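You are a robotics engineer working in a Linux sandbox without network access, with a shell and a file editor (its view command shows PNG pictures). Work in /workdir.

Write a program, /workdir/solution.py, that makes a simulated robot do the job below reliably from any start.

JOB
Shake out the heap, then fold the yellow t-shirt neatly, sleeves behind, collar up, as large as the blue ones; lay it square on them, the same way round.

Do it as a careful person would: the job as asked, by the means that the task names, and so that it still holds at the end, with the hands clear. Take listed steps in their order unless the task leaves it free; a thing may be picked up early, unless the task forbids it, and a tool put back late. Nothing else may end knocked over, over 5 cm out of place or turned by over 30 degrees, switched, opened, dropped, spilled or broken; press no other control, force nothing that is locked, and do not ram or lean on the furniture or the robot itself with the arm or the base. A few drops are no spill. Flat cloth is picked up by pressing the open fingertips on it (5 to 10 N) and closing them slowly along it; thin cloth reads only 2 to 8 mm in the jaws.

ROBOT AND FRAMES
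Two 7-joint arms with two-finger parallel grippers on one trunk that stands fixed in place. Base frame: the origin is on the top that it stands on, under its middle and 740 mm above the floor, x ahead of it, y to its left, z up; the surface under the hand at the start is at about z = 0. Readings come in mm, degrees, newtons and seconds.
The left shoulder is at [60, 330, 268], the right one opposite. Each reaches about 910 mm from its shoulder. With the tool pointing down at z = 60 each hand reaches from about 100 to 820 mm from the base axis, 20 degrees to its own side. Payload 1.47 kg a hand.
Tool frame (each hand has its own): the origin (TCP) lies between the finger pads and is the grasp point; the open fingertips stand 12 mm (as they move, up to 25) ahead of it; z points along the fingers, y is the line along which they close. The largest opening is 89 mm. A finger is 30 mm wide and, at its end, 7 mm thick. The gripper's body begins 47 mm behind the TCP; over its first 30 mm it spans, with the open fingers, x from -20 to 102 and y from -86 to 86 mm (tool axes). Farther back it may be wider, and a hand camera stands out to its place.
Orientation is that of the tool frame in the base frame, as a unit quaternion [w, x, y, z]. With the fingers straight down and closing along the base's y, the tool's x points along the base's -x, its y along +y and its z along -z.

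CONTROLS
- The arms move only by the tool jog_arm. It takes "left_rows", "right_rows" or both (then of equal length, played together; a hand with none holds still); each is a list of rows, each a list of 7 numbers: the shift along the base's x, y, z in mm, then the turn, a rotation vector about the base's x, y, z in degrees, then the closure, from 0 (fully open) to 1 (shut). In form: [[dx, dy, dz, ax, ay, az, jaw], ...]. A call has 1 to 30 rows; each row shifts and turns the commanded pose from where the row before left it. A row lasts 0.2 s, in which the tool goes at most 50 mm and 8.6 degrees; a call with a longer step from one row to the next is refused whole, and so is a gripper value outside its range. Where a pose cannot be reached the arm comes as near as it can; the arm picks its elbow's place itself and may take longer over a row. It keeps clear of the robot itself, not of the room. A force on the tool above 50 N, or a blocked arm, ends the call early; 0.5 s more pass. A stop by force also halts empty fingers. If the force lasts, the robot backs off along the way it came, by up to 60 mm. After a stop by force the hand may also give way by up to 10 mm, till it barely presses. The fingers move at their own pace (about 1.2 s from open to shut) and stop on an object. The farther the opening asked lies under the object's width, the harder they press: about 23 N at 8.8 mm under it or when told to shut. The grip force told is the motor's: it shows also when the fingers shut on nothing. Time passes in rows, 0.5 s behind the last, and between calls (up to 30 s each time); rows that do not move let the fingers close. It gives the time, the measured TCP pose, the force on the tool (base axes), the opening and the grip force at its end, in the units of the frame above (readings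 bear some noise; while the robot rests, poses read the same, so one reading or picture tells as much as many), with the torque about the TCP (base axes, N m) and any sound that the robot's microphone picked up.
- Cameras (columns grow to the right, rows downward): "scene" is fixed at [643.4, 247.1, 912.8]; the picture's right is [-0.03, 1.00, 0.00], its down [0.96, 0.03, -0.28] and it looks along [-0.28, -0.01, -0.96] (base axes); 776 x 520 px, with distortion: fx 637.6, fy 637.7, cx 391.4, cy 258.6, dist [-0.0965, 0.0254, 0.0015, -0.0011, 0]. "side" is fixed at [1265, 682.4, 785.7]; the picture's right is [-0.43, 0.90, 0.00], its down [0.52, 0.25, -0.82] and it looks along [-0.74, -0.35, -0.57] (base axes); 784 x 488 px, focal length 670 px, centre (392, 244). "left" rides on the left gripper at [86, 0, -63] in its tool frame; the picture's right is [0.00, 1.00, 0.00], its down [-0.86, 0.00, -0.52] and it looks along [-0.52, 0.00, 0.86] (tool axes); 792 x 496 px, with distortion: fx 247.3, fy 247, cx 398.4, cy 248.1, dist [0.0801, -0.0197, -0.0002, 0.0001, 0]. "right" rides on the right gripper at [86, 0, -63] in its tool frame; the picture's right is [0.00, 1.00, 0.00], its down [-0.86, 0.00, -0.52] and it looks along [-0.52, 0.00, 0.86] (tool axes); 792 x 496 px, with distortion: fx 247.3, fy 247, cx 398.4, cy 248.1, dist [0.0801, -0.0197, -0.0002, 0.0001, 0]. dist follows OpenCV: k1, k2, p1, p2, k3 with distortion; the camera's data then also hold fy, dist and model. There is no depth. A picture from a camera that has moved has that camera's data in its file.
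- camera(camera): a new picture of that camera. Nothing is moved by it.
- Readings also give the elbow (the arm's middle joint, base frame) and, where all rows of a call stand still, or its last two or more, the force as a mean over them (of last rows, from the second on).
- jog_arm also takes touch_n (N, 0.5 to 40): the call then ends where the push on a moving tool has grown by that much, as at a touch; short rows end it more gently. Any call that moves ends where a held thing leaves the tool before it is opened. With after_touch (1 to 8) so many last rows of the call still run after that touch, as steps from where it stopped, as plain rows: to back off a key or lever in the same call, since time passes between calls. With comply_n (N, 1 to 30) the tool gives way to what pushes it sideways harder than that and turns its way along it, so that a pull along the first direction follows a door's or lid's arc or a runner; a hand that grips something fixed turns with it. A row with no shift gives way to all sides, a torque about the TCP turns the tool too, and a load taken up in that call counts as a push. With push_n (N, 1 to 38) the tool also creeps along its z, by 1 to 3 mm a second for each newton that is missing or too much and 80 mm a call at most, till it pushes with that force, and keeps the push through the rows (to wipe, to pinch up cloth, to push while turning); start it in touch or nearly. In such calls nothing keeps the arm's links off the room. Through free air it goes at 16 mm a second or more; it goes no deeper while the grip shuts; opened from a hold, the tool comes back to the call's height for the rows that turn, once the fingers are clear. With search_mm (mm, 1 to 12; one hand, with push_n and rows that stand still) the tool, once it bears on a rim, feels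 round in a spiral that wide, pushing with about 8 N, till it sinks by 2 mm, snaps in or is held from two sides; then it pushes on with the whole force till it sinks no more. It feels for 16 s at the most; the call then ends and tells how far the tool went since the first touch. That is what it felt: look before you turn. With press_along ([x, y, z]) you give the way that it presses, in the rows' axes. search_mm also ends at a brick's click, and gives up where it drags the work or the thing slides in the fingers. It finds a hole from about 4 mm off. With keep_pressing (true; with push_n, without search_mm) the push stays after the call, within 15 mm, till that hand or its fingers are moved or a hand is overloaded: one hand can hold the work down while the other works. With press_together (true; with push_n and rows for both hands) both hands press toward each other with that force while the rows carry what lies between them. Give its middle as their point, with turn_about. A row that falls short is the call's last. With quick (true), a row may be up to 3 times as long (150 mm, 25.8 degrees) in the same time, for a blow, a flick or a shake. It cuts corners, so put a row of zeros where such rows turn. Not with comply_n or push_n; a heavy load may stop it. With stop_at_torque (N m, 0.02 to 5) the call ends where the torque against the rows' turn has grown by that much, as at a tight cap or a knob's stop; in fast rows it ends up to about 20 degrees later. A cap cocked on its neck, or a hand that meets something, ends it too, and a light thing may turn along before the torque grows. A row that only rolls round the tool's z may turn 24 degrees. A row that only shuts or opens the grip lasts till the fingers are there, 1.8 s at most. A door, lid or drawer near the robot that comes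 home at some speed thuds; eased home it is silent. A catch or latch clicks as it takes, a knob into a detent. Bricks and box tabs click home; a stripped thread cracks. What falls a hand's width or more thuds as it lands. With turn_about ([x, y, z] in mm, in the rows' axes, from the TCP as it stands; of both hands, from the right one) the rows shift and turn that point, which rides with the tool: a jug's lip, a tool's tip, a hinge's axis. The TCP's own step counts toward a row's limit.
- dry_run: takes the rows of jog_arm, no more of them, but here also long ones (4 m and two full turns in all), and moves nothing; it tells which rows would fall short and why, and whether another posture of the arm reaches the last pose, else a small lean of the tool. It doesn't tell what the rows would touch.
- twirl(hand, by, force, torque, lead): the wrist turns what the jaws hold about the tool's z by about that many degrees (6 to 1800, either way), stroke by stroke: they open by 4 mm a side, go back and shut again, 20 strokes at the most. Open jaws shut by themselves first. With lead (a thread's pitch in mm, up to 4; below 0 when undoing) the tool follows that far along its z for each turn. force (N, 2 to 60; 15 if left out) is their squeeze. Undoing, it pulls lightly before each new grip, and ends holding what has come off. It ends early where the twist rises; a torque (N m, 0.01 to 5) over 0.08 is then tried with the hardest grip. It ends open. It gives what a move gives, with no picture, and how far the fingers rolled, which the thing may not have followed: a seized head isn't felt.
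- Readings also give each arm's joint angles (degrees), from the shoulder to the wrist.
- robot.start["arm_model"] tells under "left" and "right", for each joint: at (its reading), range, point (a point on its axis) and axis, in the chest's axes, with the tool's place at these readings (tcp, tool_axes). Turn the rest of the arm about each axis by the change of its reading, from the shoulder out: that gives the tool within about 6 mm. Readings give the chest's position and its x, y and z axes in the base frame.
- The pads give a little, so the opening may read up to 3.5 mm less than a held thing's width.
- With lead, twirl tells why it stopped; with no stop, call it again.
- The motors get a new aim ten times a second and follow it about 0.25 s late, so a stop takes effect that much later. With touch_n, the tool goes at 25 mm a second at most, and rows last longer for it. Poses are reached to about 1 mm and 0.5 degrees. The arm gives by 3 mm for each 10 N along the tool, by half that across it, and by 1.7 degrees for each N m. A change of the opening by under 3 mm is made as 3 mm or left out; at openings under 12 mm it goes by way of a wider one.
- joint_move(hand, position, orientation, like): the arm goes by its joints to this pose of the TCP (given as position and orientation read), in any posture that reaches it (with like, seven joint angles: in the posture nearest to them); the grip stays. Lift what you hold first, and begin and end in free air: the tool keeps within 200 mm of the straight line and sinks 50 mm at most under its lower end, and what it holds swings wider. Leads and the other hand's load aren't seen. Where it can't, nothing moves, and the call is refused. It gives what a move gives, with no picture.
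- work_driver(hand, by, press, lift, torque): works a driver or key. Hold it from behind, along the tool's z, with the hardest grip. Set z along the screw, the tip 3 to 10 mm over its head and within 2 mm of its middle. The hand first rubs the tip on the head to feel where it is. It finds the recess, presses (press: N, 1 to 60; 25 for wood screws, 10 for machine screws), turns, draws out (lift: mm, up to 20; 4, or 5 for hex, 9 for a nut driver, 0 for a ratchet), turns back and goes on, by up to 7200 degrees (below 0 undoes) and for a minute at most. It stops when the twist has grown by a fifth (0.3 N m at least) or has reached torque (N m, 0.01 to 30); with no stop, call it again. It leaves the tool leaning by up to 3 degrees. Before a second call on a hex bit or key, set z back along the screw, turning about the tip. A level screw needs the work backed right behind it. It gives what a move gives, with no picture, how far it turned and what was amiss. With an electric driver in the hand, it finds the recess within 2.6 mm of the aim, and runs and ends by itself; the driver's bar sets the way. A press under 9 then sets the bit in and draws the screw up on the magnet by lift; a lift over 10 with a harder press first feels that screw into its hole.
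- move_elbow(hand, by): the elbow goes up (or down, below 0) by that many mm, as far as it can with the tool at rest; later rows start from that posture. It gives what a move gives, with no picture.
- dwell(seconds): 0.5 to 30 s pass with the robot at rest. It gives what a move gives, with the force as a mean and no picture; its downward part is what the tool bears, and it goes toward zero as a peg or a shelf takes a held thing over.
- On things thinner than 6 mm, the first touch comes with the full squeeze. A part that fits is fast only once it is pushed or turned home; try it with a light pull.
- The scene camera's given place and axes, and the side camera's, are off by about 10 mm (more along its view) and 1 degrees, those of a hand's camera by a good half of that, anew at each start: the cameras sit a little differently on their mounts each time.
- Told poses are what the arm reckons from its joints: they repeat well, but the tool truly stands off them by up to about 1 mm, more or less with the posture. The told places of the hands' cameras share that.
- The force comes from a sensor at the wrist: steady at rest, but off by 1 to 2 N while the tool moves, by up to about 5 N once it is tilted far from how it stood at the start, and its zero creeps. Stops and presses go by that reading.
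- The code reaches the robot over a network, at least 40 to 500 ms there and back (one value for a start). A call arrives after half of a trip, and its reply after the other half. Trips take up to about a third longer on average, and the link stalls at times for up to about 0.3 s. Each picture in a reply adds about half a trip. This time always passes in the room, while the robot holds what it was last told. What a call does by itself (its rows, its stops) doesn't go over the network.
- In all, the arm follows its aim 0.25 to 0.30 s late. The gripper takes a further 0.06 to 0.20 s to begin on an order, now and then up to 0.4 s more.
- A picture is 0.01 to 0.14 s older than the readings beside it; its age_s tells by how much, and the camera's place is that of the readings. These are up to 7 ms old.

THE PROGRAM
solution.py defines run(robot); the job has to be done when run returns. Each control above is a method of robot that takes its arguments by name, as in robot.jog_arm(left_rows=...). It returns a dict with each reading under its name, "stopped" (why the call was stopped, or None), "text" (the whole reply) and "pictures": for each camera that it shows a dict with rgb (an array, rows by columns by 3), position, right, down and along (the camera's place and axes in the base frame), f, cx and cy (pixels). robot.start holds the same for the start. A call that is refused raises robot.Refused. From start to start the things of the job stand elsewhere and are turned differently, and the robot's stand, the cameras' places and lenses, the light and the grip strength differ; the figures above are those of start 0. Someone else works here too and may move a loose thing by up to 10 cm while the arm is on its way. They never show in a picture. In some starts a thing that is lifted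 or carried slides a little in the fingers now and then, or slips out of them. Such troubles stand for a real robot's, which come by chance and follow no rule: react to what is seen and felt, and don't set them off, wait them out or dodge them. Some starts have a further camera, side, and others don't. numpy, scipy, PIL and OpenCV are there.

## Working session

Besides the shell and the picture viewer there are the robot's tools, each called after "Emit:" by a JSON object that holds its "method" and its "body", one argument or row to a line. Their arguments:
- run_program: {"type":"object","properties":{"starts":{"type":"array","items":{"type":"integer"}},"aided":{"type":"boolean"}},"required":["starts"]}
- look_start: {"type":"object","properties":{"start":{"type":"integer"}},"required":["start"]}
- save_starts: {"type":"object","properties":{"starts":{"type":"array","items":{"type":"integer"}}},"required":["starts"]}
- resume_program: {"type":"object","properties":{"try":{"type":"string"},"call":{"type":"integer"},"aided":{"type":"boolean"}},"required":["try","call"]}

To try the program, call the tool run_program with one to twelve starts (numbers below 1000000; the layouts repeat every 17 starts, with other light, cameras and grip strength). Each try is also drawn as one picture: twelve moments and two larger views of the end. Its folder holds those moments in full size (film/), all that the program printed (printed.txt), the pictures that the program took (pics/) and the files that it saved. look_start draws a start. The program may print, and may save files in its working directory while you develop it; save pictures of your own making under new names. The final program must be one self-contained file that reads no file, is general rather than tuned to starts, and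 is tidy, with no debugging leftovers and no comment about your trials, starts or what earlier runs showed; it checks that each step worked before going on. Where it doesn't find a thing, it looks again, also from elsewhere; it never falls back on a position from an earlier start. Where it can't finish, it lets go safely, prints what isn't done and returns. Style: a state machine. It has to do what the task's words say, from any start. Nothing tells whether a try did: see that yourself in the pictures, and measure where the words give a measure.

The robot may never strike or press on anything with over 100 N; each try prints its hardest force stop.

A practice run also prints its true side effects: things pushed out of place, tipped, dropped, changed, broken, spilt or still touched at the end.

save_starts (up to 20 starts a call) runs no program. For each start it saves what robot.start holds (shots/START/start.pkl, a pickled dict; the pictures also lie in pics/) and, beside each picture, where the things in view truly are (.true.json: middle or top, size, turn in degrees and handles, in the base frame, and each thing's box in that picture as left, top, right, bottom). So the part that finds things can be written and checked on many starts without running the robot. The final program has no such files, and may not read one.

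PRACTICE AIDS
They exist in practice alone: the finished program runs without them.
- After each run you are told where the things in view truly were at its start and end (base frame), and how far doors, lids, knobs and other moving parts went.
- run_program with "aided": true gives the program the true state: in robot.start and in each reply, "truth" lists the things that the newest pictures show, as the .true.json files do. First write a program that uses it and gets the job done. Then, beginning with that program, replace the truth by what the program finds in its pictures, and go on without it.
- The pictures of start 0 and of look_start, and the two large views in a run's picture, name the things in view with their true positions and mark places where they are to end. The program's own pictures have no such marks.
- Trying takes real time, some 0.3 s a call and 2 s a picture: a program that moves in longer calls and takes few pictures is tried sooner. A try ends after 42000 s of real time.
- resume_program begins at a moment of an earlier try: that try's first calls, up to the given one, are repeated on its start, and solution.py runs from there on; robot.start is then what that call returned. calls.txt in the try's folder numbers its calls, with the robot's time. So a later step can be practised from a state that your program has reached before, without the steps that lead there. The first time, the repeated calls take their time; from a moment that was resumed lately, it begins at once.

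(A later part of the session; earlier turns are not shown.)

```bash
cd /workdir; cat dev/why.py; cat > /tmp/dbg.py <<'E'
import sys; sys.path.insert(0,'/workdir/dev')
import lib
from lib import *
old=Handler.can_follow
def cf(s,courses,first):
    r=old(s,courses,first)
    if not r:
        others=None
        for h,c in courses.items():
            print(h,'now',np.degrees(s.body.posture(h)),'planned',np.degrees(c.postures),sep='\n')
            positions, frames = (np.r_[[now], keys[first:]] for now, keys in zip(s.body.pose(h), (c.positions, c.frames)))
            st,p=s.planner.roll(h,s.body.posture(h)[None],positions[None],frames[None],others); print(st,np.degrees(p[0]),s.planner.clearance(h,p[0]),s.planner.clearance(h,p[0],others))
            others=s.body.arms[h].spheres(p[0])
    return r
Handler.can_follow=cf
sys.argv=['','q/23.py']; exec(open('/tmp/dry.py').read())
E
timeout 560 python /tmp/dbg.py 2>&1 | grep -v "yaw .* lean" | tail -75 | cut -c1-200
```

```text
from spots import *
def why(h,c,others):
    arm=h.body.arms[c.hand]; q=c.postures; cen=arm.spheres(q); room=h.room.gaps(cen)[:,4:]
    own=sphere_gaps(cen[:,WRIST:],RADII[WRIST:],cen[:,:SHOULDER+1],RADII[:SHOULDER+1])+5; ot=sphere_gaps(cen,RADII,others,RADII)
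    sp=np.degrees(np.minimum(q-arm.limits[:,0],arm.limits[:,1]-q))
    print(' ',c.hand,'strain %.1f'%c.strain)
    for k in range(len(q)):
        m=norm(arm.pose(q[k:k+1])[0][0]-c.positions[k]); s=[f'{n} {v.min():.0f}@{v.argmin()+o}' for n,v,o,l in(('room',room[k],4,18),('own',own[k],WRIST,18),('other',ot[k],0,18),('joint',sp[k],1,4)) if v.min()<l]+[f'miss {m:.0f}']*int(m>5)
        if s: print('     ',k,c.positions[k].round(),*s)
def spy(h):
    old=h.planner.shape
    def shape(hand,keys,others,**k):
        c=old(hand,keys,others,**k)
        if not c.ok: why(h,c,others)
        return c
    h.planner.shape=shape
if __name__=='__main__':
    k,h,C,S,size=setup(5); spy(h); f=Frame([555,46,0],216.); held,tg=half_fold(f,234)
    ways=h.hands_for([(Grip(a,f.up,FOLD_OPENING),b) for a,b in zip(held,tg)]); print([w[0] for w in ways]); print(info(h.plan_any([ways[0][1]],fold_keys)))
    k,h,C,S,size=setup(9); spy(h); f=Frame([610,-37,0],204.); shirt=Box(f.at([0,117]),f.angle+180,size)
    for c,goal,options in C.moves(shirt)[:2]: print(c,[list(o) for o in options]); print(info(h.plan_any(options,lambda *a:draw_keys(h.room,*a))))
   348.9
   [129. 130. 130. 131. 132. 133. 134. 137. 139. 139. 140. 139. 136. 131. 127. 124. 121. 120. 117. 114. 113. 112. 108. 105. 102. 101.  98.]
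   [120. 124. 123. 124. 126. 125. 126. 125. 126. 125. 124. 125. 124. 123. 121. 119. 120. 116. 114. 114. 111. 110. 109. 106. 103. 102.  98.]
  COURSE left strain 0.4
  COURSE right strain 0.0
103 joint_move left  | think 1.6 real 0/46 t 171.9(+4.4)  l[328, 193, 134] w89.0 f0 r[407, 278, 390] w89.0 f0 dq 0
104 joint_move left  | think 0.0 real 0/46 t 175.8(+3.9)  l[714, 427, 208] w89.0 f0 r[407, 278, 390] w89.0 f0 dq 0
105 joint_move left  | think 0.0 real 0/46 t 178.0(+2.2)  l[707, 345, 134] w89.0 f0 r[407, 278, 390] w89.0 f0 dq 0
106 joint_move right  | think 0.0 real 0/46 t 180.6(+2.6)  l[707, 345, 134] w89.0 f0 r[555, 137, 628] w89.0 f0 dq 0
107 joint_move right  | think 0.0 real 0/47 t 183.9(+3.3)  l[707, 345, 134] w89.0 f0 r[646, 159, 127] w89.0 f0 dq 0
left
now
[ -2.2  68.1  -9.5  24.8  15.6 102.7  74.4]
planned
[[ -2.2  68.1  -9.5  24.8  15.6 102.7  74.4]
 [  3.5  57.2 -12.6  62.9  18.5  70.9  61.4]
 [ -2.6  56.9 -11.2  51.9  19.9  97.5  64. ]
 [  4.3  40.2 -17.3  70.3  13.5  99.9  73.9]
 [  0.7  31.2 -17.5  82.4  14.4 106.   66.2]
 [  0.2  18.5 -18.8 104.7  11.1  96.9  56.1]
 [  0.2  -1.9 -23.4 137.9   8.8  68.6  63. ]
 [ -2.4  -8.5 -26.6 158.    7.6  44.8  50.9]
 [ -5.9 -13.8 -29.8 162.    4.   46.5  44.8]
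 [ -5.7 -14.9 -20.9 143.7  -2.3  79.2  67.1]]
[438.8] [[ -2.2  68.1  -9.5  24.8  15.6 102.7  74.4]
 [ -2.9  70.2  -7.9  20.8  14.5 104.4  75.1]
 [ -7.8 107.   -9.8  -3.   17.6 114.7  74. ]
 [ -9.3  88.6  -6.7  -3.   20.4 122.8  73.2]
 [-10.3  92.6  -8.1  -3.   19.2 147.8  88.4]
 [-15.5  99.2  -1.6  -3.   25.6 163.9  91.1]
 [-17.8 113.9   2.4  -3.   29.5 175.5  90. ]
 [-22.4 118.    5.6  -3.   33.5 177.2  98.3]
 [-26.4 118.    2.2  -3.   28.4 176.7  85.3]
 [-28.6 118.    3.2  -3.   29.3 178.   82.5]
 [-24.3 118.   15.1  -3.   45.6 178.  114. ]] [166.2 166.3 -26.4  90.6  72.9  66.1 -25.7 -39.6 -32.5 -36.4 -33.3] [166.2 166.3 -26.4  90.6  72.9  66.1 -25.7 -39.6 -32.5 -36.4 -33.3]
right
now
[ 32.6  45.7   7.2  82.   61.4  21.4 -82.5]
planned
[[ 32.6  45.7   7.2  82.   61.4  21.4 -82.5]
 [ 39.4  58.7  -1.9  72.2  52.2  24.8 -66.1]
 [ 43.8  51.2  -9.2  70.6  43.2  47.4 -47.3]
 [ 50.4  42.2 -12.8  73.8  36.8  57.1 -35.4]
 [ 54.6  36.1 -12.3  78.7  35.9  61.9 -29.9]
 [ 67.3  30.2 -15.2  90.2  27.1  53.2 -19.1]
 [ 78.3  26.9 -15.4 108.2  25.6  29.4 -12.2]
 [ 90.   36.  -21.4 104.6  13.9  30.5   1.7]
 [ 93.1  33.3 -20.8 110.2  16.   23.6   5.3]
 [ 77.1  21.4 -10.2 107.2  30.2  39.2  -8.9]]
[36.8] [[ 32.6  45.7   7.2  82.   61.4  21.4 -82.5]
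 [ 32.6  45.7   7.2  82.   61.4  21.4 -82.5]
 [ 39.4  58.7  -1.9  72.2  52.2  24.8 -66.1]
 [ 43.8  51.2  -9.2  70.6  43.2  47.4 -47.3]
 [ 50.4  42.2 -12.8  73.8  36.8  57.1 -35.4]
 [ 54.6  36.1 -12.3  78.7  35.9  61.9 -29.9]
 [ 67.3  30.2 -15.2  90.2  27.1  53.2 -19.1]
 [ 78.3  26.9 -15.4 108.2  25.6  29.4 -12.2]
 [ 90.   36.  -21.4 104.6  13.9  30.5   1.7]
 [ 93.1  33.3 -20.8 110.2  16.   23.6   5.3]
 [ 77.1  21.4 -10.2 107.2  30.2  39.2  -8.9]] [141.4 141.4  56.8 123.1 147.9 142.5 126.5 113.8  89.8  80.4 115.1] [112.6 113.   56.8  91.3 104.9 131.4  88.4  33.8  17.4  12.  -14.6]
Traceback (most recent call last):
  File "/tmp/dbg.py", line 16, in <module>
    sys.argv=['','q/23.py']; exec(open('/tmp/dry.py').read())
                             ~~~~^^^^^^^^^^^^^^^^^^^^^^^^^^^^
  File "<string>", line 10, in <module>
  File "<string>", line 18, in <module>
  File "/workdir/dev/lab.py", line 152, in fold2
    h=L.handler; g,c=h.plan_any([o for _,o in h.hands_for(list(zip(grips,targets)))],fold_keys); describe(c); L.take(g,c,height)
                                                                                                              ~~~~~~^^^^^^^^^^^^
  File "/workdir/dev/lab.py", line 100, in take
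    s.handler.approach(courses)
    ~~~~~~~~~~~~~~~~~~^^^^^^^^^
  File "/tmp/all_src.py", line 1239, in approach
    raise Trouble("the arms cannot do the move from the postures they took")
lib.Trouble: the arms cannot do the move from the postures they took
```

```bash
cd /workdir; python - <<'E'
import sys; sys.path.insert(0,'/workdir/dev')
from ed import edit
edit('src/b_arm.py',
('''        spare = np.degrees(np.minimum(q - limits[:, 0], limits[:, 1] - q)).min(1)
''','''        spare = np.degrees(np.minimum(q - limits[:, 0], limits[:, 1] - q)).min(1)
        spare = np.minimum(spare, (np.degrees(q[:, 3]) - STRAIGHT_ELBOW) / 2)
'''),
('TUCKED = np','STRAIGHT_ELBOW = 26.0\nTUCKED = np'))
E
timeout 560 python /tmp/dbg.py 2>&1 | grep -v "yaw .* lean" | tail -12 | cut -c1-200
```

```text
144 jog_arm 7  | think 0.0 real 1/64 t 215.5(+2.3)  l[395, 30, 186] w89.0 f0 r[552, -257, 322] w89.0 f0
145 joint_move left  | think 0.3 real 0/65 t 219.6(+4.1)  l[66, -99, 573] w89.0 f0 r[552, -257, 322] w89.0 f0 dq 0
146 joint_move left  | think 0.0 real 0/65 t 222.3(+2.7)  l[207, -126, 293] w89.0 f0 r[552, -257, 322] w89.0 f0 dq 0
147 joint_move left  | think 0.0 real 0/65 t 224.9(+2.6)  l[407, 69, 216] w89.0 f0 r[552, -257, 322] w89.0 f0 dq 0
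148 joint_move right  | think 0.0 real 0/65 t 227.7(+2.8)  l[407, 69, 216] w89.0 f0 r[254, -128, 138] w89.0 f0 dq 0
149 joint_move right  | think 0.0 real 0/65 t 229.7(+2.0)  l[407, 69, 216] w89.0 f0 r[243, 47, 253] w89.0 f0 dq 0
150 camera right  | think 0.0 real 0/66 t 229.7(+0.0) 
151 camera left  | think 0.0 real 0/66 t 229.7(+0.0) 
152 camera scene  | think 0.0 real 0/66 t 229.7(+0.0) 
  SEE pile area 27608.0 {'size': None, 'top_z': 129.0, 'lies_open': 0.18, 'own_corners': [[588.0, 416.0, 2.0], [509.0, 435.0, 1.0], [551.0, 553.0, 1.0], [539.0, 365.0, 3.0]], 'neck': [462.0, 547.0, 2.
BOX [-10.9  47.2] -43.09045044164151 [176.5 177.6]
153 camera side  | think 0.5 real 0/67 t 229.7(+0.0) 
```

Emit:
{"method": "resume_program", "body": {
  "try": "007_start1",
  "call": 102,
  "aided": true
}}

```text
start 1: the program ran to its end; ended at 368 s after 85 calls; force stops 0; side effects: none; picture: runs/015_start1/film.png
truly, at the start (base frame, mm): yellow t-shirt middle [520.0, 458.0, 35.0], its own corners (two of the hem, then the upper outer ends) [[588.0, 416.0, 2.0], [509.0, 435.0, 1.0], [551.0, 553.0, 1.0], [539.0, 365.0, 3.0]], the middle of its top edge [462.0, 547.0, 2.0], 18% lying open; folded blue t-shirt middle [287.0, 59.0, 31.0], turned 74.0 degrees; folded blue t-shirt middle [288.0, 55.0, 10.0], turned 71.0 degrees
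truly, at the end (base frame, mm): yellow t-shirt middle [462.0, 318.0, 8.0], its own corners (two of the hem, then the upper outer ends) [[294.0, 400.0, 21.0], [276.0, 334.0, 12.0], [592.0, 287.0, 5.0], [553.0, 253.0, 20.0]], the middle of its top edge [660.0, 251.0, 2.0], 51% lying open; folded blue t-shirt middle [287.0, 59.0, 31.0], turned 74.0 degrees; folded blue t-shirt middle [288.0, 55.0, 10.0], turned 71.0 degrees
.7(+0.0) 
  AIM left [-10.5  -4.5   0. ]
75 jog_arm 4  | think 0.3 real 10/952 t 353.8(+2.1)  l[330, 525, 31] w33.9 f1 r[421, 164, 441] w89.0 f1
76 jog_arm 4 push | think 0.0 real 37/989 t 355.8(+2.0)  l[328, 512, 29] w3.5 f3 r[421, 164, 441] w89.0 f1
  GRIP shut l w3.5 g23 z4.0 f[ 0.7 -0.8  2.4] r w89.0 g0 z419.3 f[-0.3  0.4 -0.1]
77 jog_arm 7  | think 0.0 real 42/1031 t 357.9(+2.1)  l[301, 421, 37] w3.5 f1 r[421, 163, 441] w89.0 f1
  GRIP over l w3.5 g23 z14.1 f[-0.8  0.6  0.1] r w89.0 g0 z419.4 f[-0.4  0.4  0. ]
78 camera left  | think 0.0 real 5/1036 t 357.9(+0.0) 
79 jog_arm 6  | think 0.0 real 33/1069 t 360.4(+2.5)  l[294, 392, 143] w89.0 f0 r[421, 164, 441] w89.0 f1
80 joint_move left  | think 0.2 real 6/1075 t 362.8(+2.4)  l[222, 430, 167] w89.0 f5 r[421, 164, 441] w89.0 f1 dq 1
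81 joint_move left  | think 0.0 real 5/1079 t 365.0(+2.2)  l[571, 394, 349] w89.0 f3 r[421, 164, 441] w89.0 f1 dq 3
82 joint_move right  | think 0.0 real 5/1085 t 366.9(+1.9)  l[571, 394, 349] w89.0 f3 r[431, 203, 400] w89.0 f0 dq 0
83 camera right  | think 0.0 real 2/1086 t 366.9(+0.0) 
84 camera left  | think 0.0 real 2/1089 t 366.9(+0.0) 
85 camera scene  | think 0.0 real 2/1090 t 366.9(+0.0) 
  SEE s-1_1 area 92308.0 {'size': None, 'top_z': 35.0, 'lies_open': 0.51, 'own_corners': [[294.0, 400.0, 21.0], [276.0, 334.0, 12.0], [592.0, 287.0, 5.0], [553.0, 253.0, 20.0]], 'neck': [660.0, 251.0, 2.0]}
  FRAME
   [240.8 387.2   0. ]
   343.9
   [ 48.  91.  96. 102. 106. 106. 107. 109. 109. 108. 109. 109. 110. 110. 110. 109. 108. 107. 108. 107. 107. 104. 105. 104. 105. 102. 102.]
   [ 99. 108. 111. 113. 112. 112. 111. 111. 109. 108. 106. 103. 102. 101. 102. 101. 101. 101.  99. 100.  98.  99.  97.  95.  95.  96.  96.]
  FRAME
   [240.2 394.6   0. ]
   342.3
   [ 46.  90. 101. 105. 109. 110. 110. 112. 113. 112. 109. 110. 112. 111. 111. 111. 108. 107. 106. 105. 104. 103. 102. 102. 101. 100.  97.]
   [ 93. 102. 105. 108. 107. 108. 107. 107. 106. 105. 104. 101. 101. 100. 101. 101. 101. 102. 101. 102. 100. 101. 100.  99.  98. 101. 101.]
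Traceback (most recent call last):
  File "/workdir/dev/lab.py", line 49, in run
    try: exec(open(g).read(),env)
         ~~~~^^^^^^^^^^^^^^^^^^^^
  File "<string>", line 18, in <module>
  File "/workdir/dev/lab.py", line 152, in fold2
    h=L.handler; g,c=h.plan_any([o for _,o in h.hands_for(list(zip(grips,targets)))],fold_keys); describe(c); L.take(g,c,height)
                 ^^^
TypeError: cannot unpack non-iterable NoneType object
END 07:46:42
```

```bash
cd /workdir; grep -v "yaw .* lean\|camera\|jog_arm\|joint_move" runs/015_start1/printed.txt | cut -c1-220; python dev/ms.py 3 660 '015*/c*.jpg'; cp /tmp/m.jpg /tmp/m1.jpg; python dev/ms.py 3 660 '015*/p*.jpg'
```

```text
EXPERIMENT 23.py 07:28:30
clock 07:28:30
  SEE start area 129952.0 {'size': None, 'top_z': 29.0, 'lies_open': 0.71, 'own_corners': [[694.0, 495.0, 2.0], [562.0, 173.0, 4.0], [203.0, 211.0, 4.0], [388.0, 638.0, 4.0]], 'neck': [375.0, 394.0, 2.0]}
[635.1 324.2   0. ] 158.39721828381133
hem 2.5
span 299.8
  COURSE left strain 0.1
  COURSE right strain 0.6
  AIM left [-1.5  4.5  0. ]
  AIM right [-1.5  4.5  0. ]
  GRIP shut l w3.5 g23 z4.8 f[ 0.1 -0.8  4.7] r w2.9 g23 z2.8 f[ 0.  -0.2  5.8]
  GRIP down l w2.9 g22 z11.8 f[ 4.7 -2.6 15.7] r w2.6 g23 z6.0 f[0.7 0.3 2.4]
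  SEE laid area 164412.0 {'size': None, 'top_z': 32.0, 'lies_open': 0.89, 'own_corners': [[312.0, 538.0, 13.0], [215.0, 229.0, 22.0], [539.0, 87.0, 20.0], [650.0, 528.0, 7.0]], 'neck': [660.0, 251.0, 2.0]}
SPREAD [243.  382.5   0. ] 344.0973708998262 [11.9 -0.4  3.6  1.1  3.1] 1 0.056798458
  COURSE left strain 0.0
  AIM left [-3.  3.  0.]
  GRIP shut l w3.8 g23 z3.0 f[-0.3  1.4  6.9] r w89.0 g0 z292.7 f[ 0.   0.1 -0.5]
  GRIP over l w3.5 g23 z10.9 f[ 1.3 -1.5  3. ] r w89.0 g0 z292.6 f[-0.1  0.  -0.4]
  SEE s1_0 area 134660.0 {'size': None, 'top_z': 36.0, 'lies_open': 0.74, 'own_corners': [[312.0, 538.0, 13.0], [244.0, 227.0, 26.0], [592.0, 287.0, 6.0], [650.0, 528.0, 7.0]], 'neck': [660.0, 251.0, 2.0]}
  FRAME
   [238.7 391.2   0. ]
   341.7
   [ 30. 104. 168. 168. 162. 153. 143. 132. 124. 121. 116. 111. 109. 108. 107. 107. 105. 102. 103. 101. 100.  98.  97.  95.  95.  95.  92.]
   [165. 166. 165. 166. 167. 169. 170. 171. 170. 171. 172. 173. 174. 175. 176. 217. 225. 234. 239. 253. 261. 263. 243. 219. 193. 165. 122.]
  COURSE right strain 1.0
  AIM right [-6.  3.  0.]
  GRIP shut l w89.0 g0 z251.8 f[0.5 0.1 0.6] r w4.5 g23 z3.6 f[ 0.7 -0.1  5.5]
  GRIP over l w89.0 g0 z251.8 f[0.4 0.1 0.7] r w4.5 g23 z10.7 f[-0.2 -0.4  1.4]
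  SEE s1_1 area 130480.0 {'size': None, 'top_z': 34.0, 'lies_open': 0.71, 'own_corners': [[313.0, 538.0, 14.0], [276.0, 334.0, 12.0], [592.0, 287.0, 6.0], [650.0, 528.0, 7.0]], 'neck': [660.0, 251.0, 2.0]}
  FRAME
   [239.2 397.4   0. ]
   341.8
   [ 41.  90.  99. 104. 109. 111. 109. 112. 113. 112. 108. 110. 109. 109. 108. 107. 106. 103. 103. 103. 102. 101.  98.  98.  98.  97.  94.]
   [164. 165. 166. 165. 166. 167. 168. 169. 171. 172. 173. 174. 174. 175. 175. 215. 225. 235. 240. 252. 261. 267. 250. 221. 197. 169. 127.]
  COURSE left strain 0.0
  AIM left [-7.5 -7.5  0. ]
  GRIP shut l w3.5 g6 z1.6 f[ 0.1 -0.7  5.5] r w89.0 g0 z214.2 f[-0.2  0.4 -0.3]
  GRIP over l w3.5 g5 z23.5 f[-0.8  0.7 -0.6] r w89.0 g0 z214.2 f[-0.2  0.6 -0.2]
  SEE s-1_0 area 96404.0 {'size': None, 'top_z': 35.0, 'lies_open': 0.52, 'own_corners': [[336.0, 523.0, 28.0], [276.0, 334.0, 12.0], [592.0, 287.0, 5.0], [553.0, 252.0, 20.0]], 'neck': [660.0, 251.0, 2.0]}
  FRAME
   [242.3 387.3   0. ]
   343.7
   [ 48.  90.  98. 101. 105. 107. 108. 109. 108. 107. 110. 110. 111. 111. 110. 110. 107. 107. 107. 106. 105. 105. 104. 104. 103. 102. 100.]
   [123. 146. 172. 164. 144. 127. 121. 114. 113. 111. 110. 108. 107. 107. 106. 104. 102. 101. 101. 102. 100.  99.  97.  96.  96.  97.  98.]
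  COURSE left strain 0.4
  AIM left [-10.5  -4.5   0. ]
  GRIP shut l w3.5 g23 z4.0 f[ 0.7 -0.8  2.4] r w89.0 g0 z419.3 f[-0.3  0.4 -0.1]
  GRIP over l w3.5 g23 z14.1 f[-0.8  0.6  0.1] r w89.0 g0 z419.4 f[-0.4  0.4  0. ]
  SEE s-1_1 area 92308.0 {'size': None, 'top_z': 35.0, 'lies_open': 0.51, 'own_corners': [[294.0, 400.0, 21.0], [276.0, 334.0, 12.0], [592.0, 287.0, 5.0], [553.0, 253.0, 20.0]], 'neck': [660.0, 251.0, 2.0]}
  FRAME
   [240.8 387.2   0. ]
   343.9
   [ 48.  91.  96. 102. 106. 106. 107. 109. 109. 108. 109. 109. 110. 110. 110. 109. 108. 107. 108. 107. 107. 104. 105. 104. 105. 102. 102.]
   [ 99. 108. 111. 113. 112. 112. 111. 111. 109. 108. 106. 103. 102. 101. 102. 101. 101. 101.  99. 100.  98.  99.  97.  95.  95.  96.  96.]
  FRAME
   [240.2 394.6   0. ]
   342.3
   [ 46.  90. 101. 105. 109. 110. 110. 112. 113. 112. 109. 110. 112. 111. 111. 111. 108. 107. 106. 105. 104. 103. 102. 102. 101. 100.  97.]
   [ 93. 102. 105. 108. 107. 108. 107. 107. 106. 105. 104. 101. 101. 100. 101. 101. 101. 102. 101. 102. 100. 101. 100.  99.  98. 101. 101.]
Traceback (most recent call last):
  File "/workdir/dev/lab.py", line 49, in run
    try: exec(open(g).read(),env)
         ~~~~^^^^^^^^^^^^^^^^^^^^
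  File "<string>", line 18, in <module>
  File "/workdir/dev/lab.py", line 152, in fold2
    h=L.handler; g,c=h.plan_any([o for _,o in h.hands_for(list(zip(grips,targets)))],fold_keys); describe(c); L.take(g,c,height)
                 ^^^
TypeError: cannot unpack non-iterable NoneType object
END 07:46:42
```

View /tmp/m1.jpg

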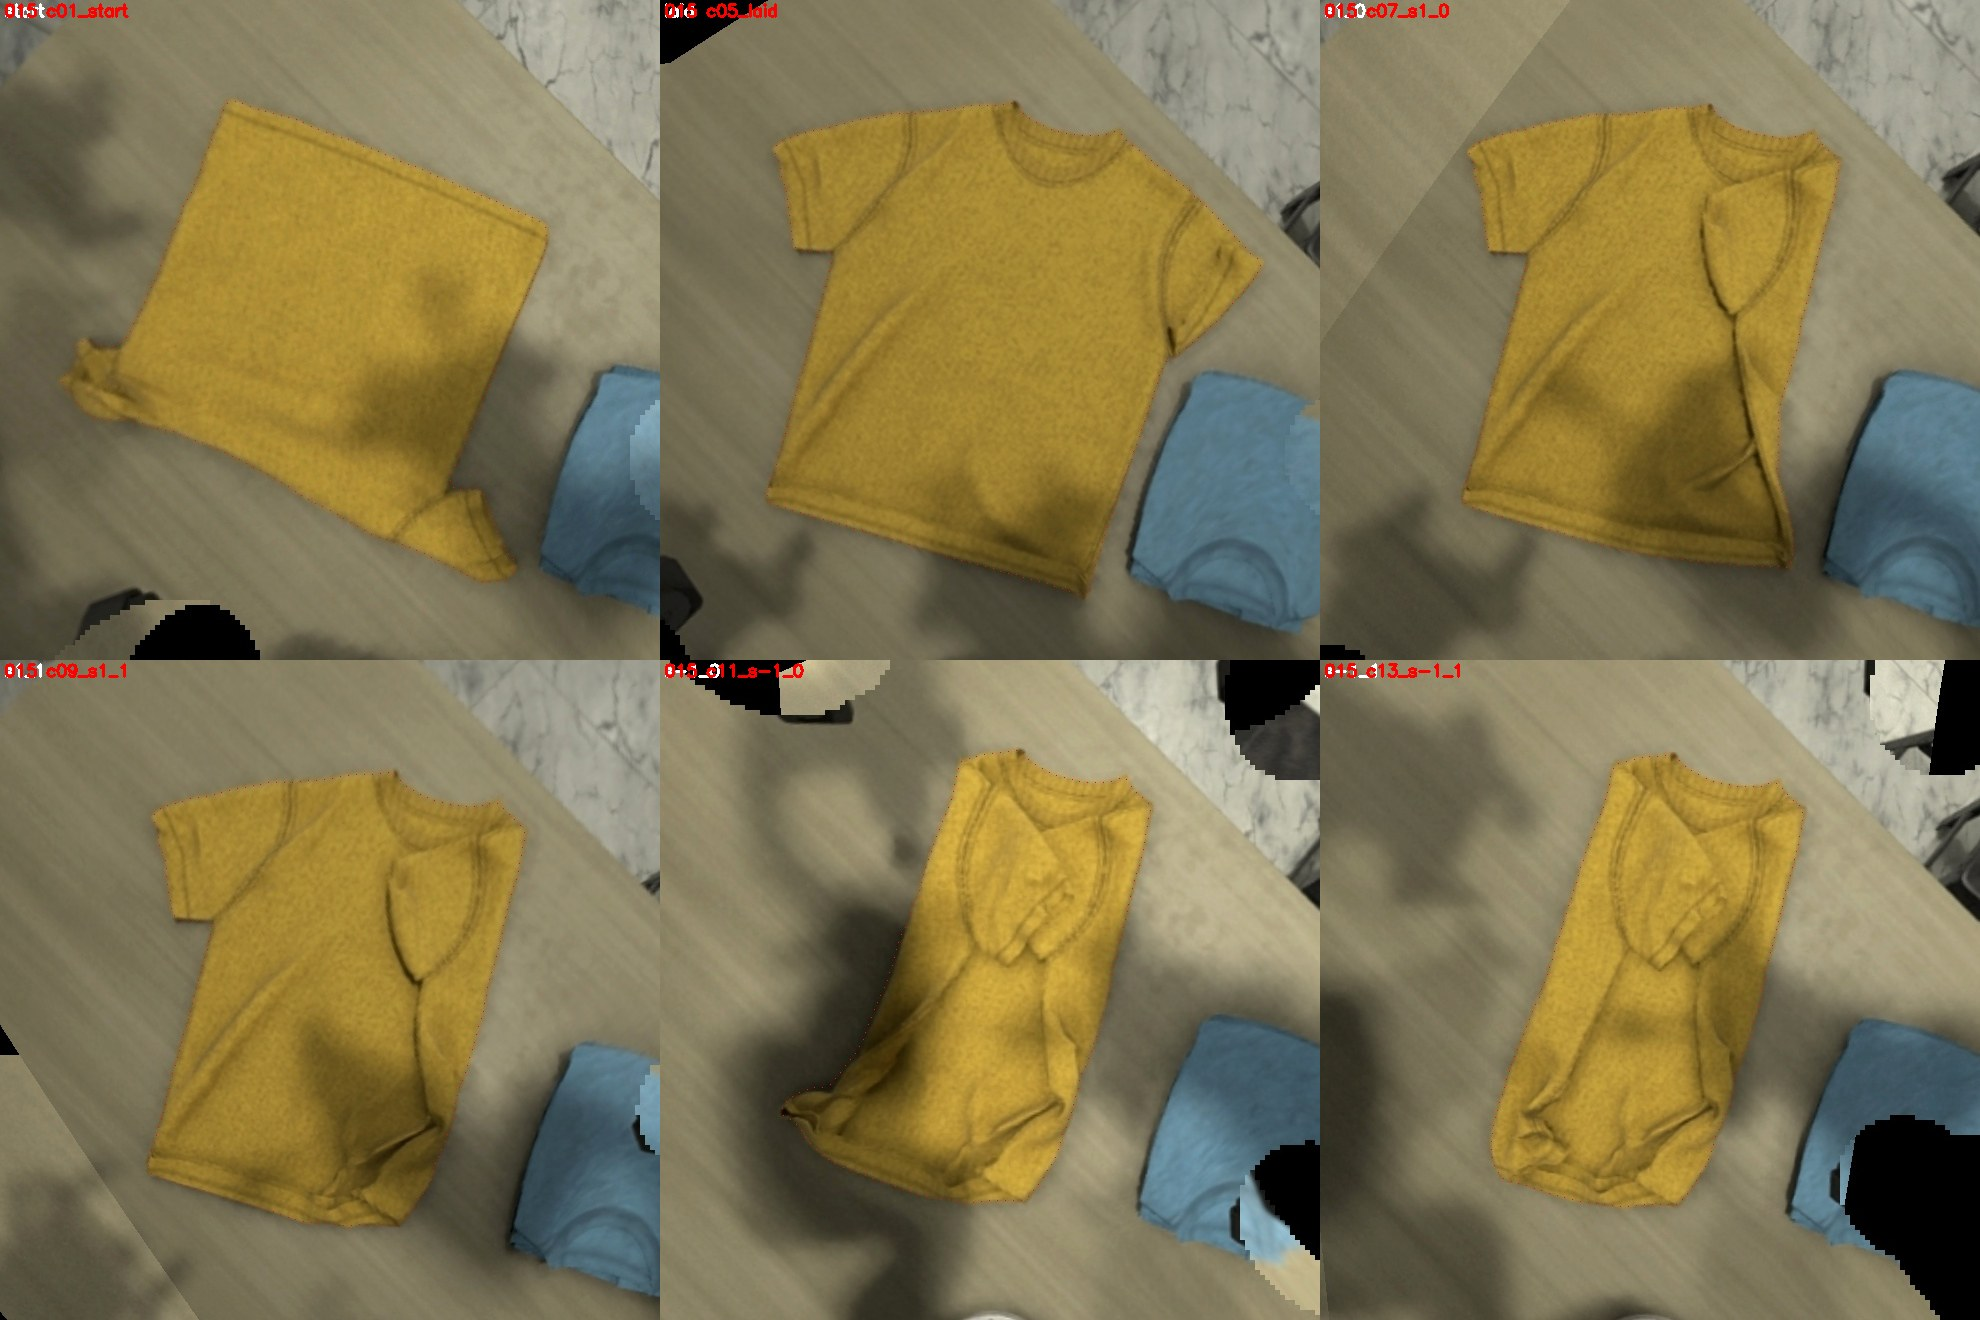

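View /tmp/m.jpg

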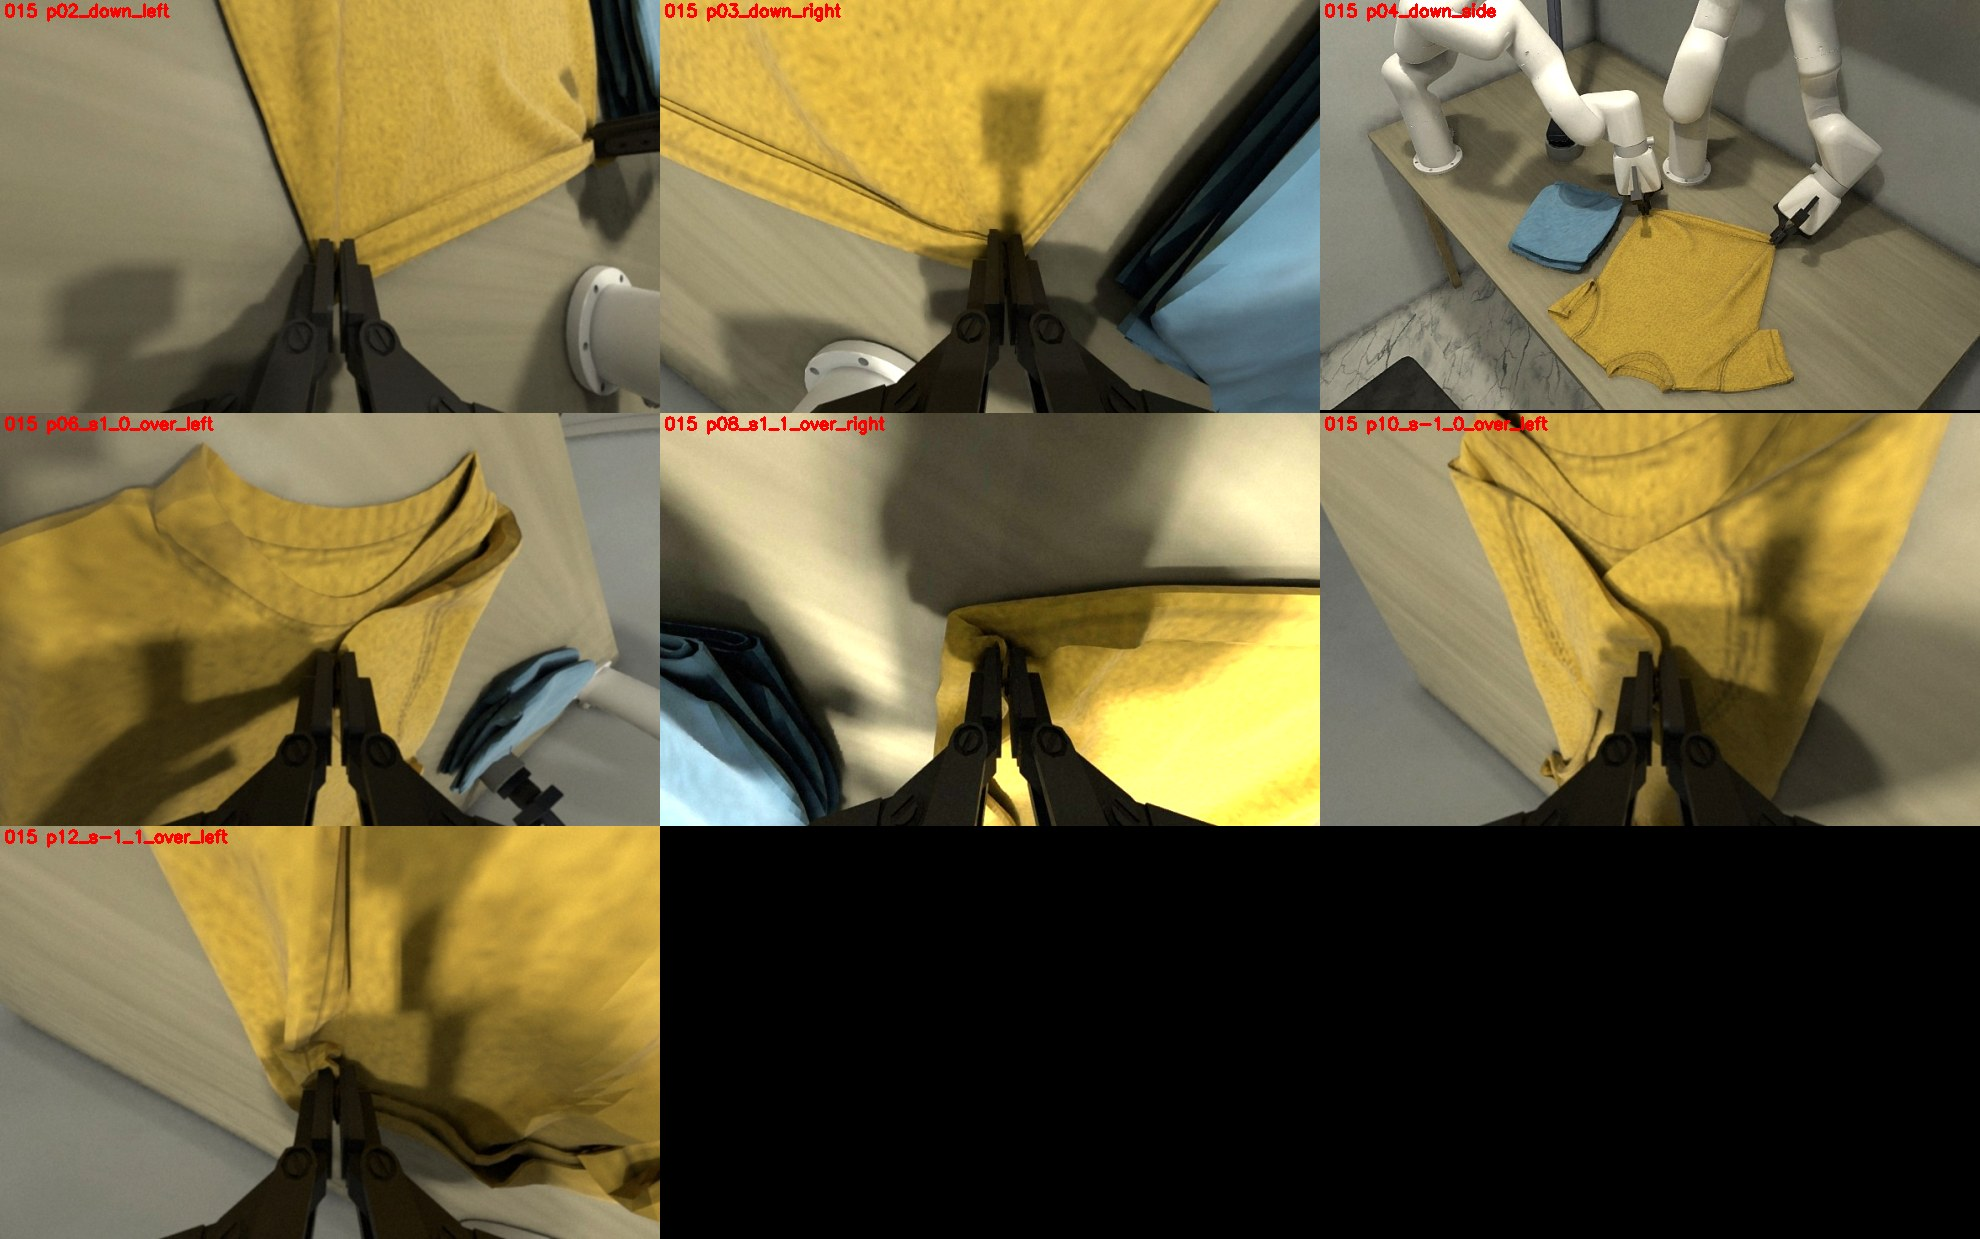

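```bash
cd /workdir; cat dev/spots.py | head -20; cat > /tmp/t.py <<'E'
import sys; sys.path.insert(0,'/workdir/dev')
import lib,mock0
from lib import *
from why import spy
from lab import mirror,describe
s=start(1)
class R: start=s
b=Body(R); room=Room(*ROOMS[1]); room.pile=Box([287,59,0],164,(210,233),41.); h=Handler(b,room); spy(h)
F=Frame([241,392,0],342.5)
g=[Grip(F.at([x,457])+5*UP,F.up,12) for x in(86,-86)]; t=[mirror(F,x,1,236,26) for x in g]
ways=h.hands_for(list(zip(g,t))); print([w[0] for w in ways],[x.middle for x in g],t)
p=h.plan_any([o for _,o in ways],fold_keys); p and describe(p[1])
E
python /tmp/t.py
```

```text
import sys; sys.path.insert(0,'/workdir/dev')
from lib import *
from mock0 import Kin
PILES={2:(-211,99,50),3:(-262,231,44),4:(-268,172,38),5:(-237,176,20),6:(-201,173,65),7:(-189,150,49),9:(-164,121,61),10:(-172,147,35),12:(-227,122,50),13:(-271,166,27),16:(-295,261,60),15:(-250,-420,45)}
def true_pile(i):
    k=Kin(i); b=[t for t in k.truth if 'blue' in t['name']]
    if b and i%17 not in(15,): return Box(b[0]['centre'],b[0]['yaw']+90,(205,226),41.)
    x,y,a=PILES[i%17]; return Box([x,y,0],a,(205,226),41.)
def setup(i):
    k=Kin(i); room=k.room; room.pile=true_pile(i); T=[time.time()]; h=Handler(Body(k),room); size=np.array([208.,234.]); T+=[time.time()]
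    C=Carrier(h,size); T+=[time.time()]; S=Spots(h,C); T+=[time.time()]; S.T=np.diff(T); return k,h,C,S,size
def canvas(room,h):
    im=np.full((440,440,3),255,'u1'); px=lambda p:np.stack([220-p[...,1]/4.6,240-p[...,0]/4.6],-1).astype('i4')
    c=np.array([(room.end-a)*room.axes[0]+(room.wall-b)*room.axes[1] for a,b in((0,0),(1430,0),(1430,810),(0,810))]); cv2.fillPoly(im,[px(c)],(190,215,225)); cv2.line(im,px(c[0]),px(c[1]),(0,0,0),3)
    for p,r in h.posts: cv2.circle(im,px(p),int(r/4.6),(60,60,60),-1)
    cv2.fillPoly(im,[px(room.pile.corners())],(200,140,60)); cv2.circle(im,px(room.pile.at([0,100])),4,(90,40,0),-1); return im,px
def info(p): return p and {hd[0]:(round(float(x.strain),1),round(np.degrees(np.arccos(-x.frames[1][2,2])))) for hd,x in p[1].items()}
class HH: span,hang,width=300,450,340
if __name__=='__main__':
    ims=[]
[np.float64(1.4520732734249933)] [array([639.5, 176.2,   5. ]), array([691.3, 340.2,   5. ])] [array([254.6, 297.5,  26. ]), array([306.3, 461.6,  26. ])]
  left strain 16.5
      8 [276. 471.  29.] other 3@2
      9 [276. 471. 131.] other 7@4
  left strain 16.5
      0 [691. 340. 110.] other -7@25
      1 [691. 340.   5.] other 17@25
      3 [566. 380. 144.] other 6@25
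      4 [492. 403. 171.] other 9@25
      5 [418. 426. 152.] other 10@25
      6 [351. 448.  92.] other 14@25
      7 [306. 462.  26.] other 4@25
      8 [276. 471.  29.] other 3@2
      9 [276. 471. 131.] other 14@25
```

```bash
cd /workdir; python - <<'E'
import sys; sys.path.insert(0,'/workdir/dev')
from ed import edit
edit('src/e_moves.py',
('''                others = np.array([np.r_[others[:GRIPPER], key.position + TOOL_SPHERES[:, :3] @ key.frame().T]
                                   for key in keys[order[1]]])''','''                others = np.array([np.r_[others[:GRIPPER], key.position + TOOL_SPHERES[:, 2:3] * key.frame()[:, 2]]
                                   for key in keys[order[1]]])'''))
edit('src/f_plans.py',('STROKE = 32.0 ','STROKE = 24.0 '))
E
python /tmp/t.py
```

```text
[np.float64(1.4520732734249933)] [array([639.5, 176.2,   5. ]), array([691.3, 340.2,   5. ])] [array([254.6, 297.5,  26. ]), array([306.3, 461.6,  26. ])]
  left strain 10.4
      8 [283. 469.  29.] other 11@2
      9 [283. 469. 131.] other 17@4
  left strain 10.4
      8 [283. 469.  29.] other 11@2
```

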